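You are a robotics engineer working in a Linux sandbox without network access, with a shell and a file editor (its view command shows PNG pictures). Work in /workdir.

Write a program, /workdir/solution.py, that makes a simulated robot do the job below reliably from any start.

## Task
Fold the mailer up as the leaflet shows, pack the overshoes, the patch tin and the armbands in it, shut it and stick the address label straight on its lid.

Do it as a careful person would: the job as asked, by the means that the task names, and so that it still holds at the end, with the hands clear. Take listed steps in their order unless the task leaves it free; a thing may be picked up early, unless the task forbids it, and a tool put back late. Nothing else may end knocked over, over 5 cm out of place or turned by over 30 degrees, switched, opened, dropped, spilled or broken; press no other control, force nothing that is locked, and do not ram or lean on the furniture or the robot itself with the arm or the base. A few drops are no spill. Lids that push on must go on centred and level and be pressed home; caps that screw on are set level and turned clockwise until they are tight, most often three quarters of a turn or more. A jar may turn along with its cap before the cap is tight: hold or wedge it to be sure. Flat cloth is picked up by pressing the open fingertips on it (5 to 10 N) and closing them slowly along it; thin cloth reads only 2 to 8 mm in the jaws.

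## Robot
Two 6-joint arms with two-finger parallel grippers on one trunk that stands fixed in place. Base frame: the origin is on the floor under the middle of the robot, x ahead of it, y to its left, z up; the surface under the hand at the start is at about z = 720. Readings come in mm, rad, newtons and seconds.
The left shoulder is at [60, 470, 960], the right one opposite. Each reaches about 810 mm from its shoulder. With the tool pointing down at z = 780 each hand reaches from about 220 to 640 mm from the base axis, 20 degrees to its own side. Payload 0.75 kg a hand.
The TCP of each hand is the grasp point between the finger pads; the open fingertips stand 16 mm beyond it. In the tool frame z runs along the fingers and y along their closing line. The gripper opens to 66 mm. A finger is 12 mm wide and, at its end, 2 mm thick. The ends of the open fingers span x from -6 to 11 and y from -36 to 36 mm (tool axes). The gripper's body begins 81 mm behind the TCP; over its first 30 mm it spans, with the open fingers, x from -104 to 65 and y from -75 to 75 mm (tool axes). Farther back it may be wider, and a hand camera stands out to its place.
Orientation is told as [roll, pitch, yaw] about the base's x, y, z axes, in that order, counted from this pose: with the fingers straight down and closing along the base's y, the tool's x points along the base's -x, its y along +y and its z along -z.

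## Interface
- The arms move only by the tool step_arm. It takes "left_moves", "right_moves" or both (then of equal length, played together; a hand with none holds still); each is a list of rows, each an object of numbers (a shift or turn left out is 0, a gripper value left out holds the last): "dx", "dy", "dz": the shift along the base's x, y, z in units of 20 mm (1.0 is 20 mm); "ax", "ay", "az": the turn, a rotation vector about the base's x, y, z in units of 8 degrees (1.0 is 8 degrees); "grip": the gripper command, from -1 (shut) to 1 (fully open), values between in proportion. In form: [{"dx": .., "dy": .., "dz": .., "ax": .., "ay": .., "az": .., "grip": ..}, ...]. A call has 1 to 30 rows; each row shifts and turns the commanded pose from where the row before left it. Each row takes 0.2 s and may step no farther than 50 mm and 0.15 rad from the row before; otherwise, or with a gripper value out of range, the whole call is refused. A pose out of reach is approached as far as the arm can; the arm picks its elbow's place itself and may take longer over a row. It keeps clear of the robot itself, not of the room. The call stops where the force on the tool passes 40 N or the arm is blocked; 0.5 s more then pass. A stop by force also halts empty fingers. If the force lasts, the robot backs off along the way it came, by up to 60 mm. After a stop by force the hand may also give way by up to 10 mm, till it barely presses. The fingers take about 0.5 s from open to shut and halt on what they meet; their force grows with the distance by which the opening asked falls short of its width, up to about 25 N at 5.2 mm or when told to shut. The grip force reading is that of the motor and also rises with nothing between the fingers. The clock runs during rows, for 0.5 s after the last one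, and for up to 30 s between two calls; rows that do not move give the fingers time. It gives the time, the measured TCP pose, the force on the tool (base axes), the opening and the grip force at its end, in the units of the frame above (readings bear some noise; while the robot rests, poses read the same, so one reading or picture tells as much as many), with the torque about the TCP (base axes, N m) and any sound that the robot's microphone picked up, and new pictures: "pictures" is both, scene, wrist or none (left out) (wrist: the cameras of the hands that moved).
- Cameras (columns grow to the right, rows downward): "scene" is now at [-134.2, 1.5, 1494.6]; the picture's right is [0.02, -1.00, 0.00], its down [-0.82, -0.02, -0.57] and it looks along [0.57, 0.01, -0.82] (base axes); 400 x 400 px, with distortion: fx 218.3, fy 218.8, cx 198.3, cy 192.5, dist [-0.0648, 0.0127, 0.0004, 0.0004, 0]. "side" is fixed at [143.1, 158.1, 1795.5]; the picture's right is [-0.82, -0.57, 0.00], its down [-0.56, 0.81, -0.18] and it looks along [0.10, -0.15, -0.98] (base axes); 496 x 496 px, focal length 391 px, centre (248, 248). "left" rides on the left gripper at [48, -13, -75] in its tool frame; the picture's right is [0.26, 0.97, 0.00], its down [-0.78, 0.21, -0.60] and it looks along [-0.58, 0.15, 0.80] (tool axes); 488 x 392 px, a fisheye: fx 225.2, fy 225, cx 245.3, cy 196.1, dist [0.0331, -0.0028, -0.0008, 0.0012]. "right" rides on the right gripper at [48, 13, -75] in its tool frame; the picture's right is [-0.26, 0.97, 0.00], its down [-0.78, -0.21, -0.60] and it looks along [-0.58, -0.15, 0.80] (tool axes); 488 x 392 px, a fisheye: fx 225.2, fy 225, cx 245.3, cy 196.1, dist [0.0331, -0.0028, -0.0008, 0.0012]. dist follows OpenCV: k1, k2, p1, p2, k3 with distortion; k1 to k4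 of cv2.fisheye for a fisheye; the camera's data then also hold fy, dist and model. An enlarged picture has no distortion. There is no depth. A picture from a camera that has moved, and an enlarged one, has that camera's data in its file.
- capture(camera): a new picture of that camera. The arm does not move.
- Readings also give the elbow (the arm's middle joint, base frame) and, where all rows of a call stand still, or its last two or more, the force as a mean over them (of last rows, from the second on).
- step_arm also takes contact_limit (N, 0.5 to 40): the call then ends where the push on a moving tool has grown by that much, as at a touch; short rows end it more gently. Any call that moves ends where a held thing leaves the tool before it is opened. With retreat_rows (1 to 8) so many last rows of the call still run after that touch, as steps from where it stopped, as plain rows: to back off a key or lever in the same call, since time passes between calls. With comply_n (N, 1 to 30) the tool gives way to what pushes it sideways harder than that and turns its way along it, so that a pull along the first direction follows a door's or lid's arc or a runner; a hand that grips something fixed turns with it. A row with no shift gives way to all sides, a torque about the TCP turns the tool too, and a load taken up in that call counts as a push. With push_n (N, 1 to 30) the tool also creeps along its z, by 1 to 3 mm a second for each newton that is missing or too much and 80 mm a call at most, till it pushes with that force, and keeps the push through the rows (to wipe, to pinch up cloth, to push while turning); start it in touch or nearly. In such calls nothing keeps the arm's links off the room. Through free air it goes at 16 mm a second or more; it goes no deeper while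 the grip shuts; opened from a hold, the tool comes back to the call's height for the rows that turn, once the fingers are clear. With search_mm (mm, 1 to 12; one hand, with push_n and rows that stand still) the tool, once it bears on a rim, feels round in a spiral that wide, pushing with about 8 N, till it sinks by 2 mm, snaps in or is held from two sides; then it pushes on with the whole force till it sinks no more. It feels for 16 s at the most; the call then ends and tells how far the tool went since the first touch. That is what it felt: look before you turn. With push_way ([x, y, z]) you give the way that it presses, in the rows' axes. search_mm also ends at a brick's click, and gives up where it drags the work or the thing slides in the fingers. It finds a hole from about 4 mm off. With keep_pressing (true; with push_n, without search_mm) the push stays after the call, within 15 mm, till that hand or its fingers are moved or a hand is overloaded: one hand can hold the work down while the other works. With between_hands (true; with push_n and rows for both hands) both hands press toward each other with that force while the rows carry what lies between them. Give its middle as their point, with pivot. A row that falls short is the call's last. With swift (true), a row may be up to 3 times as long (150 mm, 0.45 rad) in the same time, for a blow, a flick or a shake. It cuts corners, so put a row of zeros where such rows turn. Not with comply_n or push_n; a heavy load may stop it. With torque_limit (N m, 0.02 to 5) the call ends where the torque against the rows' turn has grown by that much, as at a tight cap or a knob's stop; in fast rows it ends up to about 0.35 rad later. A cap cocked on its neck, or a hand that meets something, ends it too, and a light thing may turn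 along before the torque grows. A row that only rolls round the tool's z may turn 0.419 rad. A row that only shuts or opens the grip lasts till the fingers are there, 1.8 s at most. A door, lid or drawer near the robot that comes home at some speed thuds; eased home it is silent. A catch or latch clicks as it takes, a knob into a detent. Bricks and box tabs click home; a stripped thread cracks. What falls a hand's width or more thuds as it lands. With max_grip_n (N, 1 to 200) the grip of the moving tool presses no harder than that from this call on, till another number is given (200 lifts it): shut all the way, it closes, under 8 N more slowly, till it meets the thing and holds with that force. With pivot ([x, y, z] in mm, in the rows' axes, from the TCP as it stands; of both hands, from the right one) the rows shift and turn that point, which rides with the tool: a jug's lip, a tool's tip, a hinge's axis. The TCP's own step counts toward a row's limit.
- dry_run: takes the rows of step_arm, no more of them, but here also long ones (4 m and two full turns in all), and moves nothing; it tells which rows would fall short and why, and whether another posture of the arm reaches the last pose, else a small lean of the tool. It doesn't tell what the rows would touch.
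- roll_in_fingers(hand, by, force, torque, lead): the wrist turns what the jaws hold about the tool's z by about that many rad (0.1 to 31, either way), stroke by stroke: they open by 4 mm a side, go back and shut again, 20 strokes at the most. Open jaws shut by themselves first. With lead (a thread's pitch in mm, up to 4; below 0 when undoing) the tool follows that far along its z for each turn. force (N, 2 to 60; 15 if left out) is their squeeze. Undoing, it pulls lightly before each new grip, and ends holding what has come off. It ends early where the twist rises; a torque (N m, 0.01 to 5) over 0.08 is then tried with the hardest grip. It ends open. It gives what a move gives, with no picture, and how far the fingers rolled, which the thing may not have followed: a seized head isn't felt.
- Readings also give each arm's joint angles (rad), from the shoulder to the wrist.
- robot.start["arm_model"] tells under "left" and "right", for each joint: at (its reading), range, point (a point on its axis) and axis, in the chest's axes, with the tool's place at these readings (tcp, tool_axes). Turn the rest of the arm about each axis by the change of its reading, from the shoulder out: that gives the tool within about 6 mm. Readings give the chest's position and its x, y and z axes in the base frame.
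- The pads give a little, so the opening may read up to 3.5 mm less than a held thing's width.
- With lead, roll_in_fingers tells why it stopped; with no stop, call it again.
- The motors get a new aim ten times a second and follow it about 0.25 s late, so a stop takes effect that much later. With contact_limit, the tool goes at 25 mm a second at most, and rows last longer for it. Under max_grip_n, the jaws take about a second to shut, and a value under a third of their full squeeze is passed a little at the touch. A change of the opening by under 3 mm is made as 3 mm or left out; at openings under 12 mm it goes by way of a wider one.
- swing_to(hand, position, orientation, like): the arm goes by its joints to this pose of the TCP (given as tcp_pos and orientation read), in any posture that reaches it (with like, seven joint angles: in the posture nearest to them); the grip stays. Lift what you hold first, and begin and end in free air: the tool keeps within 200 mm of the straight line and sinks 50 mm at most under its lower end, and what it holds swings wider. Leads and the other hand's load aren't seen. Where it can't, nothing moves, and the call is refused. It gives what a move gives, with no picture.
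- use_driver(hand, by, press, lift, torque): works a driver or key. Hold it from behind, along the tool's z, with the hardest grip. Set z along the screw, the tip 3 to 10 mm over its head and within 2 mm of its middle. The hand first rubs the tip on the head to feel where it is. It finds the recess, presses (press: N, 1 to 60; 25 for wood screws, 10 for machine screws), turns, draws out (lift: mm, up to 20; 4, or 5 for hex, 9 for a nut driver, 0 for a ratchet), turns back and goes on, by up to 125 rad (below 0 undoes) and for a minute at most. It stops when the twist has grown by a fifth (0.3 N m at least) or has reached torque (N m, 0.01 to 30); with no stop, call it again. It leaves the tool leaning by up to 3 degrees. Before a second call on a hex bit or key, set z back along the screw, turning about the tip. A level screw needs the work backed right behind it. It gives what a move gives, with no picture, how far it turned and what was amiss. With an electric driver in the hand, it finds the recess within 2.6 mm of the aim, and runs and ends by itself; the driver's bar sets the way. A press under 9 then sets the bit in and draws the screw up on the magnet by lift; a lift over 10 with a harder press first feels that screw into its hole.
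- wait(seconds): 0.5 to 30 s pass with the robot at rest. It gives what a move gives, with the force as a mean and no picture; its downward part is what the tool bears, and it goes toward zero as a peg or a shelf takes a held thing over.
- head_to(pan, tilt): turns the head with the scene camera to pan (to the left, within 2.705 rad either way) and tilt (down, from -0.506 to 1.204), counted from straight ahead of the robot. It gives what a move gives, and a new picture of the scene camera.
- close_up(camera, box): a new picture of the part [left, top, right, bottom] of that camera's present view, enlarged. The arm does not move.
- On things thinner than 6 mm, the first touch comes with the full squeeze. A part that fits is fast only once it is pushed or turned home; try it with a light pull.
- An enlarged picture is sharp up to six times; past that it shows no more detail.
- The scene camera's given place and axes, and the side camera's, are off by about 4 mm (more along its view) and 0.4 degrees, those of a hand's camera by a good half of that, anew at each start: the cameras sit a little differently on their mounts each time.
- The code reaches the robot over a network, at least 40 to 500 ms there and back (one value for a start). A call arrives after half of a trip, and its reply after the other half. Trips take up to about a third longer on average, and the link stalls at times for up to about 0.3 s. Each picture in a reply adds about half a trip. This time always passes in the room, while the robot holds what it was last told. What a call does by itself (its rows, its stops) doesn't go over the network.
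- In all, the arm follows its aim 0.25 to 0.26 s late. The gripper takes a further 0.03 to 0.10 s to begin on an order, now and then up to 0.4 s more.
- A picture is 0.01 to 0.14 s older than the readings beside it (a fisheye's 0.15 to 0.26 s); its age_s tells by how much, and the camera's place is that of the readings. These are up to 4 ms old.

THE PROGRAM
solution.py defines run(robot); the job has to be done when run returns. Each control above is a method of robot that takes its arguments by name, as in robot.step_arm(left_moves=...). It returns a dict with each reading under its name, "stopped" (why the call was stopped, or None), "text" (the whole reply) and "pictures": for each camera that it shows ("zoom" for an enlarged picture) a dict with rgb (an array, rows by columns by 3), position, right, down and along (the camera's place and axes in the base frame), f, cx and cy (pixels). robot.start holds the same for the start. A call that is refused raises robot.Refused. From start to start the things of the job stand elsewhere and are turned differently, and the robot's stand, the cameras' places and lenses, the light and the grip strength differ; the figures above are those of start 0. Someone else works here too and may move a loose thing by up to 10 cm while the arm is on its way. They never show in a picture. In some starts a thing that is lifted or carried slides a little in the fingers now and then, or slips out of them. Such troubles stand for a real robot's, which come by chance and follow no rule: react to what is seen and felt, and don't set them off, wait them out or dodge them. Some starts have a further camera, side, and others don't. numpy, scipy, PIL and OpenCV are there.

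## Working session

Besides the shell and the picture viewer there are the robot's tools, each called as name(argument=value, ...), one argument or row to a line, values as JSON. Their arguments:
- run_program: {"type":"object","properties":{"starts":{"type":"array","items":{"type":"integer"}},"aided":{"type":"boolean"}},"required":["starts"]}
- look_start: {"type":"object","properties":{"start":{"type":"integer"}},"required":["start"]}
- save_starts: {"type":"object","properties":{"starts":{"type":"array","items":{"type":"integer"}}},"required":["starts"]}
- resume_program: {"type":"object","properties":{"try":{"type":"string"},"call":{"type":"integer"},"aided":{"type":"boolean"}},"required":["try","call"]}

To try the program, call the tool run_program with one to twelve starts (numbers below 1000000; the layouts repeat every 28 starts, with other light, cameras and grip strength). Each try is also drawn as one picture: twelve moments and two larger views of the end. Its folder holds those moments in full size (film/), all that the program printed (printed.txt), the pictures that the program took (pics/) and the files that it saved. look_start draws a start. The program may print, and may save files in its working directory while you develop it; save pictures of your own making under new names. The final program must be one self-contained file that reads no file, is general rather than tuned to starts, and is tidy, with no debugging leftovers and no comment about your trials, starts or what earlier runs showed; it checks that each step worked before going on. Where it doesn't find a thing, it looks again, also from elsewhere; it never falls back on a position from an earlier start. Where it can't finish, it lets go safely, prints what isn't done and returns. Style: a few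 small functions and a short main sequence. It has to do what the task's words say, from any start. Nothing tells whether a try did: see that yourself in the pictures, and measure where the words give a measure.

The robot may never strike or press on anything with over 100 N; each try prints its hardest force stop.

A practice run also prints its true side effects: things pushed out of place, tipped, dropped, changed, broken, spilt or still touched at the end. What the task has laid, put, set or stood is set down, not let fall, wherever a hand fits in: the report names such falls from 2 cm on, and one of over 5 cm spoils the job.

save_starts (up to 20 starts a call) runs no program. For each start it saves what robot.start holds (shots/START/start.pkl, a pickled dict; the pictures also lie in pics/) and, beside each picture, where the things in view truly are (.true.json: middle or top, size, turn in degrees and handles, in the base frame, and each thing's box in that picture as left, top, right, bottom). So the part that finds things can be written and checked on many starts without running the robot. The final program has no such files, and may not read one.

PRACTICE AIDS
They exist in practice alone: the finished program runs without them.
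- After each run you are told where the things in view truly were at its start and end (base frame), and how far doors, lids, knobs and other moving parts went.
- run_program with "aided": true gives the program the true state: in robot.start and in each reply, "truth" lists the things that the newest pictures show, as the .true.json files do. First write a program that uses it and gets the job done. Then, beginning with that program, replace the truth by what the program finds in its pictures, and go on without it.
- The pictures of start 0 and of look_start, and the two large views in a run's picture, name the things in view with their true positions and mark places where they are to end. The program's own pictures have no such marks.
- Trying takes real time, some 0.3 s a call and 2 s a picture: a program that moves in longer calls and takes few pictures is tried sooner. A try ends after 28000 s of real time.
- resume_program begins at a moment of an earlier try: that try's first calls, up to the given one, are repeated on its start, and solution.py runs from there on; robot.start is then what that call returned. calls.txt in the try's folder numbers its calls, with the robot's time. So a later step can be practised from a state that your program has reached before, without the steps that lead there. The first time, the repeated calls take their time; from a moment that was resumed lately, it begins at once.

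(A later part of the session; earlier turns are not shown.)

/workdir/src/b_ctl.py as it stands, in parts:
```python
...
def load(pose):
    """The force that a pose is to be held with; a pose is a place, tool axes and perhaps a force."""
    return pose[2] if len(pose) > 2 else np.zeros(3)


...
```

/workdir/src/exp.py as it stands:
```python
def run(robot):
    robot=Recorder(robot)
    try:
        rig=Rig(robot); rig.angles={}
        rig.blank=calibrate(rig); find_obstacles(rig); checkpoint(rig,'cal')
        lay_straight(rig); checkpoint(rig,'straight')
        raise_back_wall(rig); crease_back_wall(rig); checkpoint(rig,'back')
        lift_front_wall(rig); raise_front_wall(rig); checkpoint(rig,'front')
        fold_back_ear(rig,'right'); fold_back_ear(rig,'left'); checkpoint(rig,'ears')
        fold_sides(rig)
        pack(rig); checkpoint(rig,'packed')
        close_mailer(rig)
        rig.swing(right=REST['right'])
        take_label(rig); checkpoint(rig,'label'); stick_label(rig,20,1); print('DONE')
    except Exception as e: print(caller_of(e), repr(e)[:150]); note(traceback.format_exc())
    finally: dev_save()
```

View /tmp/m.png

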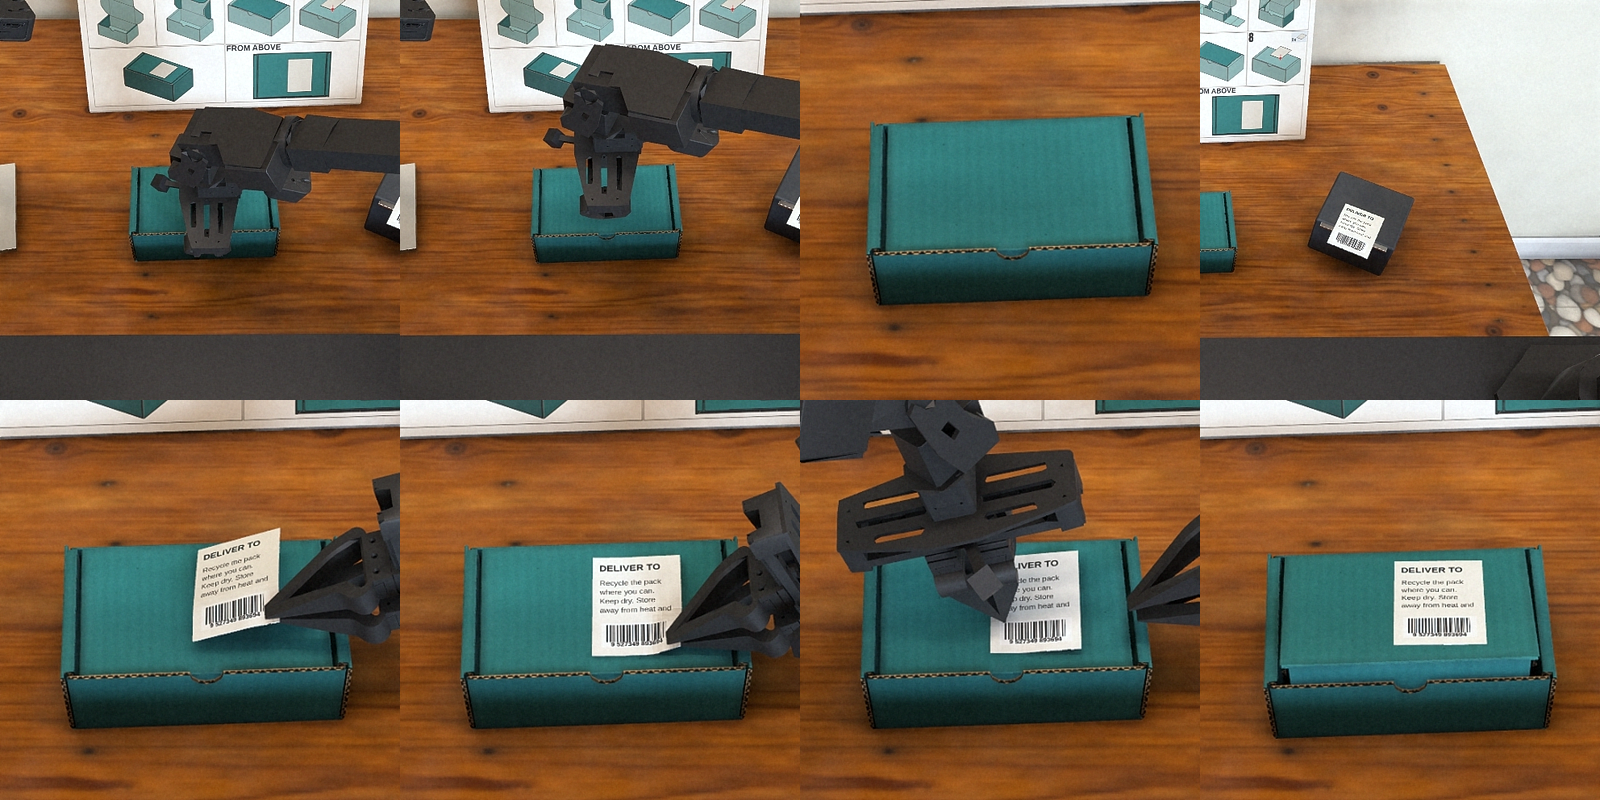

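```bash
cd /workdir && python3 - <<'E'
import pickle,glob,numpy as np
np.set_printoptions(precision=1,suppress=True,linewidth=200)
for run,a,b in (('088_start9',586,606),):
  L=pickle.load(open(f'runs/{run}/log.pkl','rb'))
  for i,(n,k,r,t) in enumerate(L):
    if not a<=i+1<=b or 'left_tcp_pos' not in r: continue
    T={t['name']:t for t in r.get('truth',[])}
    g=lambda n,k='now':T[n].get(k) if n in T else '-'
    print(i+1,np.array(r['left_tcp_pos']),np.array(r['left_force']),g('mailer lid','centre'),g('mailer lid'),g('mailer tuck flap'),g('mailer back wall'),g('mailer front wall'),g('address label','centre'),len(k.get('left_moves',[])))
  print([t for t in L[553][2]['truth'] if t['name'] in('mailer lid','mailer tuck flap')])
E
cat runs/088_start9/printed.txt | tail -3; ls runs/088_start9
```

```text
586 [388.4   7.8 805.4] [ 3.3 -4.3 10.7] [395.0, 8.0, 782.0] 91.5 88.1 91.1 89.3 [396.0, -13.0, 790.0] 0
587 [388.4   7.9 805.4] [ 1.  -3.9 10.8] [395.0, 8.0, 782.0] 91.5 88.1 91.1 89.3 [396.0, -13.0, 787.0] 0
589 [388.4   7.9 805.4] [ 1.6 -2.8  9.4] [395.0, 8.0, 782.0] 91.5 88.1 91.1 89.3 [396.0, -13.0, 787.0] 0
590 [388.4   8.  805.4] [ 1.5 -2.7 10.7] [395.0, 8.0, 782.0] 91.5 88.1 91.1 89.3 [396.0, -13.0, 786.0] 0
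591 [369.5  10.3 804.5] [ 7.6 -7.9 11.8] [394.0, 8.0, 782.0] 91.5 88.1 91.1 89.3 [396.0, -13.0, 784.0] 9
592 [389.1  11.2 805.1] [ 4.6 -5.7 14.5] [394.0, 8.0, 782.0] 91.5 88.2 91.0 89.4 [396.0, -13.0, 784.0] 9
593 [409.9  11.3 806.3] [ 5.8 -4.5 15.8] [394.0, 8.0, 782.0] 91.5 88.1 91.0 89.4 [396.0, -13.0, 784.0] 9
594 [429.8  14.8 806.9] [-14.8  15.5  13.4] [395.0, 8.0, 782.0] 91.5 88.1 91.0 89.4 [396.0, -13.0, 784.0] 9
595 [369.3 -11.  804.8] [ 0.5  0.9 10.5] [388.0, 4.0, 782.0] 91.4 88.3 91.1 89.3 [390.0, -17.0, 784.0] 15
596 [390.1  -8.8 805.9] [ 4.3 -5.2 13.8] [387.0, 5.0, 782.0] 91.5 88.1 91.0 89.4 [389.0, -16.0, 784.0] 9
597 [409.7  -9.1 806.6] [-11.2  12.5  12.3] [387.0, 5.0, 782.0] 91.5 88.1 91.1 89.4 [389.0, -16.0, 784.0] 9
598 [432.5  -8.3 807.5] [ 5.1 -5.  14.5] [387.0, 5.0, 782.0] 91.5 88.1 91.0 89.4 [389.0, -16.0, 784.0] 9
599 [370.1 -32.6 805.2] [ 5.7 -8.4 13.3] [387.0, 5.0, 782.0] 91.5 88.1 91.0 89.4 [389.0, -16.0, 784.0] 15
600 [390.  -31.8 806.2] [-3.   2.2 10.6] [387.0, 5.0, 782.0] 91.5 88.2 91.1 89.4 [389.0, -16.0, 784.0] 9
601 [412.6 -30.5 806.9] [-6.7  8.8 12.4] [387.0, 5.0, 782.0] 91.5 88.1 91.0 89.4 [389.0, -16.0, 784.0] 9
602 [433.1 -30.1 807.8] [-17.2  20.3  13.3] [387.0, 5.0, 782.0] 91.5 88.1 90.9 89.4 [389.0, -16.0, 784.0] 9
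603 [436.4 -28.9 866.4] [-3.3  2.3 -7.5] [388.0, 5.0, 793.0] 79.9 98.1 90.9 - [390.0, -16.0, 794.0] 7
604 [436.9 -29.3 868. ] [-4.1  3.6 -6.8] [388.0, 5.0, 793.0] 79.9 98.1 90.9 - [390.0, -16.0, 794.0] 1
605 [341.9 265.2 939.2] [10.6 -8.6  0.4] - - - - - [390.0, -16.0, 794.0] 16
[{'name': 'mailer tuck flap', 'centre': [345.0, 9.0, 752.0], 'handles': [[346.0, 9.0, 732.0]], 'moves': 'turns', 'axis': [0.03, -1.0, 0.0], 'pivot': [345.0, 9.0, 780.0], 'now': 88.4, 'shut_open': [90.0, 0.0]}, {'name': 'mailer lid', 'centre': [397.0, 10.0, 782.0], 'moves': 'turns', 'axis': [0.03, -1.0, 0.0], 'pivot': [449.0, 12.0, 784.0], 'now': 91.3, 'shut_open': [90.0, 0.0]}]
DONE
calls.txt
cp_back.pkl
cp_cal.pkl
cp_ear.pkl
cp_ear2.pkl
cp_ears.pkl
cp_front.pkl
cp_label.pkl
cp_left.pkl
cp_looseleft.pkl
cp_looseright.pkl
cp_packed.pkl
cp_right.pkl
cp_shut.pkl
cp_straight.pkl
cp_wings.pkl
film
film.png
log.pkl
looks.pkl
notes.txt
pics
printed.txt
solution.py
```

```bash
cd /workdir && cp src/exp.py src/full.txt && cat > solution.py <<'E'
import numpy as np
def run(robot):
    def show(tag,r):
        T={t['name']:t for t in r['truth']}; g=lambda n,k='now':T[n].get(k) if n in T else '-'
        print(tag,np.round(r['left_tcp_pos'],1),g('mailer lid'),g('mailer tuck flap'),g('mailer back wall'),g('mailer lid','centre'),g('address label','centre'))
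    show('s',robot.start)
    for k in range(9): show(k,robot.step_arm(left_moves=[{'dz':0.2}]))
    show('w',robot.wait(seconds=5))
E
```

```text
(no output)
```

resume_program(
  try="088_start9",
  call=602,
  aided=true,
)

```text
start 9: the program ran to its end; ended at 1160 s after 10 calls; force stops 0; side effects: none; picture: runs/089_start9/film.png
truly, at the start (base frame, mm): mailer middle [333.0, 29.0, 721.0], turned -91.0 degrees; overshoes middle [394.0, 490.0, 737.0], turned 93.0 degrees; mailer inside top [337.0, 29.0, 723.0], turned -91.0 degrees; patch tin middle [415.0, 392.0, 737.0], turned 9.0 degrees; armbands middle [418.0, 314.0, 737.0], turned 14.0 degrees; address label middle [368.0, -263.0, 795.0], turned -118.0 degrees; mailer front wall middle [247.0, 30.0, 721.0], turned to 0.0 degrees (shut 90.0, open 0.0); mailer right front ear middle [247.0, -83.0, 721.0], turned to -0.0 degrees (shut 90.0, open 0.0); small order board middle [408.0, 406.0, 724.0], turned 9.0 degrees; mailer right outer wall middle [331.0, -96.0, 721.0], turned to -0.0 degrees (shut 90.0, open 0.0); mailer back wall middle [418.0, 29.0, 721.0], turned to -0.0 degrees (shut 90.0, open 0.0); mailer left front ear middle [250.0, 144.0, 721.0], turned to -0.0 degrees (shut 90.0, open 0.0); mailer left outer wall middle [334.0, 154.0, 721.0], turned to -0.0 degrees (shut 90.0, open 0.0); mailer right wall top middle [331.0, -130.0, 721.0], turned to 0.0 degrees (shut 90.0, open 0.0); mailer right back ear middle [416.0, -85.0, 721.0], turned to 0.0 degrees (shut 90.0, open 0.0); mailer left wall top middle [334.0, 189.0, 721.0], turned to 0.0 degrees (shut 90.0, open 0.0)
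truly, at the end (base frame, mm): mailer middle [385.0, 8.0, 721.0], turned -88.0 degrees; overshoes middle [389.0, -18.0, 731.0], turned 1.0 degrees; mailer inside top [389.0, 8.0, 723.0], turned -88.0 degrees; patch tin middle [391.0, -19.0, 748.0], turned -48.0 degrees; armbands middle [387.0, 41.0, 731.0], turned 3.0 degrees; address label middle [387.0, -13.0, 784.0], turned -90.0 degrees; mailer lid middle [385.0, 8.0, 782.0], turned to 91.4 degrees (shut 90.0, open 0.0); mailer back wall middle [438.0, 10.0, 753.0], turned to 91.0 degrees (shut 90.0, open 0.0); mailer right wall top middle [388.0, -82.0, 785.0], turned to 81.3 degrees (shut 90.0, open 0.0); mailer right lid wing middle [389.0, -74.0, 759.0], turned to 89.1 degrees (shut 90.0, open 0.0); mailer right back ear middle [418.0, -81.0, 751.0], turned to 89.5 degrees (shut 90.0, open 0.0); mailer right inner wall middle [388.0, -78.0, 755.0], turned to 98.0 degrees (shut 90.0, open 0.0); mailer right outer wall middle [388.0, -85.0, 753.0], turned to 89.6 degrees (shut 90.0, open 0.0); mailer right front ear middle [358.0, -83.0, 752.0], turned to 89.5 degrees (shut 90.0, open 0.0); mailer tuck flap middle [333.0, 6.0, 752.0], turned to 88.2 degrees (shut 90.0, open 0.0); mailer front wall middle [330.0, 6.0, 753.0], turned to 89.4 degrees (shut 90.0, open 0.0)
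truly, parts that move: mailer front wall turns from 90 (shut) to 0 (open) degrees: 0 at the start, 0 to 89.9 on the way, 89.4 at the end; mailer right front ear turns from 90 (shut) to 0 (open) degrees: -0 at the start, -3.3 to 160 on the way, 89.5 at the end; mailer right outer wall turns from 90 (shut) to 0 (open) degrees: -0 at the start, -0 to 90.5 on the way, 89.6 at the end; mailer back wall turns from 90 (shut) to 0 (open) degrees: -0 at the start, -0 to 144.1 on the way, 91 at the end; mailer left front ear turns from 90 (shut) to 0 (open) degrees: -0 at the start, -0 to 157.1 on the way, 89.5 at the end; mailer left outer wall turns from 90 (shut) to 0 (open) degrees: -0 at the start, -0 to 95 on the way, 89.6 at the end; mailer right wall top turns from 90 (shut) to 0 (open) degrees: 0 at the start, 0 to 99.4 on the way, 81.3 at the end; mailer right back ear turns from 90 (shut) to 0 (open) degrees: 0 at the start, -6.7 to 146 on the way, 89.5 at the end
s [432.9 -29.9 807.6] 91.5 88.1 90.9 [387.0, 5.0, 782.0] [389.0, -16.0, 784.0]
0 [432.9 -29.9 807.7] 91.5 88.1 90.9 [387.0, 5.0, 782.0] [389.0, -16.0, 784.0]
1 [432.8 -29.8 807.8] 91.5 88.1 90.9 [387.0, 5.0, 782.0] [389.0, -16.0, 784.0]
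2 [432.4 -29.  808. ] 91.4 88.2 91.0 [387.0, 6.0, 782.0] [388.0, -15.0, 784.0]
3 [432.  -28.4 807.8] 91.4 88.2 91.0 [386.0, 7.0, 782.0] [388.0, -14.0, 784.0]
4 [431.2 -26.1 807.9] 91.4 88.2 91.0 [386.0, 8.0, 782.0] [387.0, -13.0, 784.0]
5 [430.5 -25.1 808.1] 91.4 88.2 91.0 [386.0, 8.0, 782.0] [387.0, -13.0, 784.0]
6 [430.1 -23.9 807.9] 91.4 88.2 91.0 [385.0, 8.0, 782.0] [387.0, -13.0, 784.0]
7 [429.5 -23.1 807.7] 91.4 88.2 91.0 [385.0, 8.0, 782.0] [387.0, -13.0, 784.0]
8 [428.4 -21.8 808. ] 91.4 88.2 91.0 [385.0, 8.0, 782.0] [387.0, -13.0, 784.0]
w [428.3 -21.3 808.6] 91.4 88.2 91.0 [385.0, 8.0, 782.0] [387.0, -13.0, 784.0]
```

```bash
cd /workdir && wc -l src/* && cat tools/mk.sh tools/last.sh tools/ed.py
```

```text
   96 src/a_kin.py
  226 src/b_ctl.py
  304 src/c_vis.py
  205 src/d_box.py
  179 src/dev.py
  283 src/e_look.py
   16 src/exp.py
  208 src/f_fold.py
   16 src/full.txt
  130 src/g_sides.py
   81 src/h_pack.py
  111 src/i_lid.py
   50 src/j_label.py
 1905 total
cd /workdir; cat src/[a-z]_*.py src/dev.py src/exp.py > solution.py; python3 -c "import ast;ast.parse(open('solution.py').read())"
cd /workdir; d=$(ls -d runs/${2:-$(ls runs|tail -1)}); echo $d; python3 - "$d" "${1:-zzzz}" <<'PY'
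import sys,re
prev={}; out=[]
for l in open(sys.argv[1]+'/notes.txt'):
    l=l.rstrip()
    if re.search(sys.argv[2],l): continue
    cont=bool(re.match(r'\[\d+\]       ',l))
    if 'mailer@' in l or re.search(r' \w+=-?\d+',l) and 'TEXT' not in l:
        cur={k:int(v) for k,v in re.findall(r'(\w+)=(-?\d+)',l)}
        m=re.search(r'mailer@\[(-?\d+).0, (-?\d+).0, (\d+).0\],(-?\d+).0,(\S+)',l); head=re.sub(r' \w+=-?\d+| ?mailer@.*','',l)
        full='look' in head and False
        ch=[f'{k}={v}' for k,v in sorted(cur.items()) if abs(v-prev.get(k,0))>1]+[f'{k}~' for k in prev if k!='pos' and k not in cur and abs(prev[k])>3 and 'look' in head]
        for k in list(prev):
            if k!='pos' and k not in cur and 'look' in head: del prev[k]
        for k,v in cur.items():
            if abs(v-prev.get(k,0))>1: prev[k]=v
        if m:
            p=tuple(int(x) for x in m.groups()[:4])
            if 'pos' not in prev or max(abs(a-b) for a,b in zip(p,prev['pos']))>1: ch.append('@%d,%d,%d,%d'%p+(' tilt '+m.group(5) if m.group(5)!='0' else '')); prev['pos']=p
        l=(' |' if cont else head)+' '+' '.join(ch)
    l=re.sub(r'(?<=\d)\.\d?(?=[ \]])','',l) if 'calib' not in l and False else l
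    l=re.sub(r'\[ +','[',re.sub(r' +',' ',l))[:200]
    if cont and out: out[-1]+=l
    else: out.append(l)
print('\n'.join(out))
PY
def sub(f,*pairs):
    p=f'/workdir/src/{f}.py'; s=open(p).read()
    for a,b in zip(pairs[::2],pairs[1::2]):
        assert s.count(a)==1,(f,a,s.count(a)); s=s.replace(a,b)
    open(p,'w').write(s)
def cut(f,a,b,new):
    p=f'/workdir/src/{f}.py'; s=open(p).read(); i=s.index(a); j=s.index(b,i+1) if b else len(s)
    open(p,'w').write(s[:i]+new+s[j:])
```

```bash
cd /workdir && cat src/a_kin.py src/b_ctl.py
```

```text
import cv2
import numpy as np
from scipy.ndimage import map_coordinates
from scipy.optimize import least_squares
from scipy.spatial.transform import Rotation

# ---------------------------------------------------------------- kinematics

SIDE = {"right": 1, "left": -1}
DOWN = np.diag([-1.0, 1.0, -1.0])                       # tool axes with the fingers straight down
FLANGE = np.array([[0, 0, 1], [0, 1, 0], [-1, 0, 0.0]])  # tool axes in the last link's axes
TIP = np.array([3.8, 0.0, 16.0])                        # middle of the fingers' ends, from the TCP
HAND = 199.7                                            # wrist to TCP
LIMITS = np.array([[-3.0, -1.75, 0.7, -2.93, 0.2, -2.93], [3.0, 1.18, 3.05, 2.93, 2.14, 2.93]])
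FRICTION = np.radians([0.18, 1.08, 0.56, 0.25, 0.25, 0.2])  # how far each joint trails its command
STIFFNESS = 1000.0 * np.array([130, 280, 440, 120, 150, 30])   # of the joints, N mm per rad
TABLE = 720.0


class Trouble(Exception):
    """A step could not be done."""


class Slipped(Trouble):
    """A move ended because something left the fingers."""


def vec(*a):
    return np.array(a, float)


def unit(v):
    return v / (np.linalg.norm(v, axis=-1, keepdims=True) + 1e-12)


def rot_x(a):
    c, s = np.cos(a), np.sin(a)
    return np.array([[1, 0, 0], [0, c, -s], [0, s, c]])


def rot_y(a):
    c, s = np.cos(a), np.sin(a)
    return np.array([[c, 0, s], [0, 1, 0], [-s, 0, c]])


def rot_z(a):
    c, s = np.cos(a), np.sin(a)
    return np.array([[c, -s, 0], [s, c, 0], [0, 0, 1]])


def turn(w):
    return cv2.Rodrigues(np.asarray(w, float))[0]


def turn_of(R):
    return Rotation.from_matrix(R).as_rotvec()


def tool(toward=0.0, lean=0.0, yaw=None):
    """Tool axes: fingers down, turned by yaw, then leant so that they point toward an azimuth (degrees)."""
    a = np.radians(toward)
    return turn(np.radians(lean) * vec(np.sin(a), -np.cos(a), 0)) @ rot_z(a if yaw is None else np.radians(yaw)) @ DOWN


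def chain(hand, q):
    """TCP, tool axes, and the points and axes of the joints."""
    s = SIDE[hand]
    shoulder = vec(60, -470 * s, 960)
    waist = rot_z(s * q[0])
    elbow = shoulder + waist @ rot_y(q[1]) @ vec(60, 0, 300)
    fore = waist @ rot_y(q[1] + q[2] - np.pi / 2)
    wrist = elbow + 300 * fore[:, 0]
    rolled = fore @ rot_x(s * q[3])
    last = rolled @ rot_y(q[4]) @ rot_x(s * q[5])
    points = np.array([shoulder, shoulder, elbow, wrist, wrist, wrist])
    axes = np.array([s * waist[:, 2], waist[:, 1], waist[:, 1], s * fore[:, 0], rolled[:, 1], s * last[:, 0]])
    return wrist + HAND * last[:, 0], last @ FLANGE, points, axes


def joints_for(hand, tcp, R, near=None):
    """Joint angles for a TCP pose, with the wrist as in 'near' or else bent forward; None if the arm is too short."""
    s = SIDE[hand]
    last = R @ FLANGE.T
    w = tcp - HAND * last[:, 0] - vec(60, -470 * s, 960)
    a, r, upper, bend = np.arctan2(w[1], w[0]), np.hypot(w[0], w[1]), np.hypot(60, 300), np.arctan2(60, 300)
    d = np.hypot(r, w[2])
    if d > upper + 299:
        return None
    q2 = np.pi / 2 - np.arctan2(w[2], r) - np.arccos((upper**2 + d * d - 300**2) / (2 * upper * d)) - bend
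    q3 = np.pi - np.arccos((upper**2 + 300**2 - d * d) / (2 * upper * 300)) + bend
    M = (rot_z(a) @ rot_y(q2 + q3 - np.pi / 2)).T @ last
    both = [vec(s * a, q2, q3, s * np.arctan2(g * M[1, 0], -g * M[2, 0]), g * np.arccos(np.clip(M[0, 0], -1, 1)),
                s * np.arctan2(g * M[0, 1], g * M[0, 2])) for g in (1, -1)]
    return both[0] if near is None else min(both, key=lambda q: np.abs(q - near)[3:].sum())


# ---------------------------------------------------------------- moving the arms

class Arm:
    """One arm: where its fingertips truly are, and what to command so that they get to a goal."""

    def __init__(self, hand, reply):
        self.hand = hand
        self.set_errors(np.zeros(18))
        self.opening = 66.0
        self.q = np.delete(reply[hand + "_joint angles"], 2)
        self.command = (reply[hand + "_tcp_pos"] + vec(0, 0, 4), DOWN)
        self.drift = np.zeros(6)        # what the joints' commands are off by, learned in free motion
        self.bent = np.zeros(6)         # what they are ahead by in order to exert a force
        self.read(reply)
        self.aim = self.q
        self.goal = self.pose()
        self.sure = True                # whether the commanded pose is known exactly

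    def read(self, reply):
        tcp = np.array(reply[self.hand + "_tcp_pos"])
        R = Rotation.from_euler("xyz", reply[self.hand + "_orientation"]).as_matrix() @ DOWN
        told = np.delete(reply[self.hand + "_joint angles"], 2)
        fine = joints_for(self.hand, tcp, R, told)
        self.q = told if fine is None or np.abs(fine - told).max() > 0.02 else fine
        self.gap = reply[self.hand + "_opening"]
        self.force = np.array(reply[self.hand + "_force"])

    def set_errors(self, errors):
        """Joint offsets, shift and turn of the arm's foot, shift and turn of its camera (mm, degrees)."""
        self.offsets, self.mount = np.radians(errors[:6]), errors[12:]
        self.foot_turn = turn(np.radians(errors[9:12]))
        foot = vec(60, -470 * SIDE[self.hand], 960)
        self.foot_shift = errors[6:9] + foot - self.foot_turn @ foot

    def pose(self, q=None):
        """True place of the fingertips and true tool axes."""
        tcp, R = chain(self.hand, (self.q if q is None else q) + self.offsets)[:2]
        return self.foot_turn @ (tcp + R @ TIP) + self.foot_shift, self.foot_turn @ R

    def solve(self, p, R, near=None):
        """Joint readings that put the fingertips here, leant a little where the joints ask for it; None if out of reach."""
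        back = self.foot_turn.T
        q = joints_for(self.hand, back @ (p - R @ TIP - self.foot_shift), back @ R)
        if q is not None:
            q = q - self.offsets
            if np.all((q > LIMITS[0]) & (q < LIMITS[1])) and (near is None or np.abs(q - near).max() < 1.5):
                return q
        if near is None:
            out = unit((p - vec(60, -470 * SIDE[self.hand], 0)) * [1, 1, 0])
            near = q if q is not None else self.solve(p - 40 * out, R)

        def misfit(q):
            at, axes = self.pose(q)
            return np.r_[at - p, 10 * turn_of(axes @ R.T), 0.3 * (q - near)]

        if near is not None:
            fit = least_squares(misfit, np.clip(near, LIMITS[0] + 1e-3, LIMITS[1] - 1e-3), bounds=LIMITS, x_scale=0.1, max_nfev=25)
            if np.linalg.norm(fit.fun[:3]) < 1 and np.linalg.norm(fit.fun[3:6]) < 5:
                return fit.x

    def joints(self, pose, near=None):
        q = self.solve(*pose[:2], near)
        if q is None:
            raise Trouble(f"the {self.hand} hand cannot reach {pose[0].round()}")
        return q

    def slack(self):
        """By how much each joint's command leads the joint."""
        told = joints_for(self.hand, *self.command, self.q)
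        return np.zeros(6) if told is None else told - self.q - self.drift - self.bent

    def commands(self, path):
        """Command poses for a path of joint angles and fingertip forces: each joint is led by its friction and its load."""
        lead, before, out = np.clip(self.slack(), -FRICTION, FRICTION), self.q + self.bent, []
        for q, force in path:
            tcp, _, points, axes = chain(self.hand, q)
            give = np.cross(axes, tcp - points) / STIFFNESS[:, None]
            self.bent = give @ force
            bias = 5 * (give[:, :2] @ force[:2]) * [1, 0, 1, 1, 1, 1] + [0, force[2] < -1, 0, 0, 0, 0]
            lead = np.clip(lead + 12 * (q + self.bent - before) + bias, -FRICTION, FRICTION)
            before = q + self.bent
            out.append(chain(self.hand, before + lead + self.drift)[:2])
        self.lead, self.aim = lead, path[-1][0]
        return out

    def learn(self):
        """After a free motion: put what is left of the error down to the commands."""
        slack = self.slack()
        sliding = np.abs(self.lead) > 0.99 * FRICTION
        extra = np.where(sliding, slack - self.lead, slack - np.clip(slack, -FRICTION, FRICTION))
        self.drift += 0.8 * np.clip(extra, -0.03, 0.03)


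def load(pose):
    """The force that a pose is to be held with; a pose is a place, tool axes and perhaps a force."""
    return pose[2] if len(pose) > 2 else np.zeros(3)


def between(a, b, t):
    return a[0] + t * (b[0] - a[0]), turn(t * turn_of(b[1] @ a[1].T)) @ a[1], load(a) + t * (load(b) - load(a))


def apart(a, b):
    return np.linalg.norm(np.r_[b[0] - a[0], 1.3 * (load(b) - load(a))]), np.linalg.norm(turn_of(b[1] @ a[1].T))


class Rig:
    """The robot, moved by true fingertip poses."""

    def __init__(self, robot):
        self.robot = robot
        self.arms = {hand: Arm(hand, robot.start) for hand in SIDE}
        self.clicks = 0

    def call(self, name, **args):
        reply = getattr(self.robot, name)(**args)
        self.clicks += sum(line.count("click") for line in reply["text"].splitlines() if line.startswith("heard"))
        if "left_tcp_pos" in reply:
            for arm in self.arms.values():
                arm.read(reply)
        return reply

    def play(self, paths, jaws={}):
        """Send joint paths of equal length, one row for each point; jaws gives openings to reach on the way."""
        poses = {hand: self.arms[hand].commands(path) for hand, path in paths.items()}
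        rows = {hand: [] for hand in paths}
        at = {hand: self.arms[hand].command for hand in paths}
        count = len(next(iter(poses.values())))
        for k in range(count):
            for hand, mm in jaws.items():
                self.arms[hand].opening += (mm - self.arms[hand].opening) / (count - k)
            gaps = [apart(at[hand], poses[hand][k]) for hand in paths]
            parts = int(max(max(d / 48, a / 0.145) for d, a in gaps)) + 1
            for hand in paths:
                shift, spin = poses[hand][k][0] - at[hand][0], turn_of(poses[hand][k][1] @ at[hand][1].T)
                values = np.r_[shift / 20 / parts, np.degrees(spin) / 8 / parts, self.arms[hand].opening / 33 - 1]
                rows[hand] += [dict(zip(("dx", "dy", "dz", "ax", "ay", "az", "grip"), values.tolist()))] * parts
                at[hand] = poses[hand][k]
        for k in range(0, len(next(iter(rows.values()))), 30):
            reply = self.call("step_arm", **{hand + "_moves": r[k:k + 30] for hand, r in rows.items()})
            if reply["stopped"] or "out of reach" in reply["text"]:
                for hand in SIDE if reply["stopped"] else paths:
                    arm = self.arms[hand]
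                    arm.command, arm.goal, arm.aim = chain(hand, arm.q)[:2], arm.pose(), arm.q
                    arm.drift, arm.bent, arm.sure = np.zeros(6), np.zeros(6), False
                why = str(reply["stopped"] or "out of reach")
                raise (Slipped if "left the tool" in why else Trouble)("the arm was stopped: " + why)
        for hand in paths:
            self.arms[hand].command = at[hand]
        return reply

    def move(self, step=20.0, free=True, jaws={}, **ways):
        """Move hands along straight lines through fingertip poses; each hand gets equally many."""
        ways = {hand: [self.arms[hand].goal] + (w if isinstance(w, list) else [w]) for hand, w in ways.items()}
        paths = {hand: [] for hand in ways}
        for k in range(1, len(next(iter(ways.values())))):
            gaps = [apart(w[k - 1], w[k]) for w in ways.values()]
            n = int(max(max(d / step, a / min(0.13, step / 100)) for d, a in gaps)) + 1
            t = 0.0
            while t < 0.9999:
                now = {hand: paths[hand][-1][0] if paths[hand] else self.arms[hand].aim for hand in ways}
                for part in (1 / n, 0.5 / n, 0.25 / n):
                    later = min(1.0, t + part)
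                    then = {hand: self.arms[hand].joints(between(w[k - 1], w[k], later), now[hand]) for hand, w in ways.items()}
                    if max(np.abs(then[hand] - now[hand]).max() for hand in ways) < 0.2:
                        break
                t = later
                for hand, w in ways.items():
                    paths[hand].append((then[hand], between(w[k - 1], w[k], t)[2]))
        reply = self.play(paths, jaws)
        for hand, w in ways.items():
            self.arms[hand].goal = w[-1]
            if free is True or (free and hand in free):
                self.arms[hand].learn()
        return reply

    def work(self, step=8.0, jaws={}, **ways):
        """Move hands that are in touch with card, which may come and go between their fingers."""
        ends = {hand: arm.goal for hand, arm in self.arms.items()}
        ends.update({hand: w[-1] if isinstance(w, list) else w for hand, w in ways.items()})
        for _ in range(4):
            try:
                return self.move(step, False, jaws, **ways)
            except Slipped:
                ways = ends

    def pin_command(self, hand):
        """A stop leaves the commanded pose known only roughly; give it anew."""
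        arm = self.arms[hand]
        if not arm.sure:
            tcp, R = chain(hand, arm.q)[:2]
            self.call("swing_to", hand=hand, position=(tcp + [0, 0, 4]).tolist(),
                      orientation=Rotation.from_matrix(R @ DOWN).as_euler("xyz").tolist(), like=np.insert(arm.q, 2, 0).tolist())
            arm.command, arm.drift, arm.sure = (tcp + [0, 0, 4], R), np.zeros(6), True

    def swing(self, **goals):
        """Move hands through free air by their joints, with the wrist in its usual posture."""
        for hand in goals:
            self.pin_command(hand)
        ends = {hand: self.arms[hand].joints(goal) for hand, goal in goals.items()}
        n = int(max(np.max(np.abs(q - self.arms[hand].q) / [0.07, 0.07, 0.08, 0.13, 0.13, 0.13])
                    for hand, q in ends.items())) + 1
        self.play({hand: [(q, np.zeros(3)) for q in np.linspace(self.arms[hand].q, end, n + 1)[1:]] for hand, end in ends.items()})
        for hand, goal in goals.items():
            self.arms[hand].goal = goal
            self.arms[hand].learn()

    def miss(self, hand):
        return self.arms[hand].pose()[0] - self.arms[hand].goal[0]

    def settle(self, *hands, within=1.0, tries=4):
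        """Correct free hands until they are at their goals."""
        for _ in range(tries):
            off = [hand for hand in hands if np.linalg.norm(self.miss(hand)) > within]
            if not off:
                return
            self.move(**{hand: self.arms[hand].goal for hand in off})

    def grip(self, force=200, **openings):
        """Set the jaws' opening in mm and their greatest force, with the arms at rest."""
        for hand, mm in openings.items():
            self.arms[hand].opening = float(np.clip(mm, 0, 66))
        return self.call("step_arm", **{hand + "_moves": [{"grip": self.arms[hand].opening / 33 - 1}] * 2
                                        for hand in openings}, max_grip_n=force)
```

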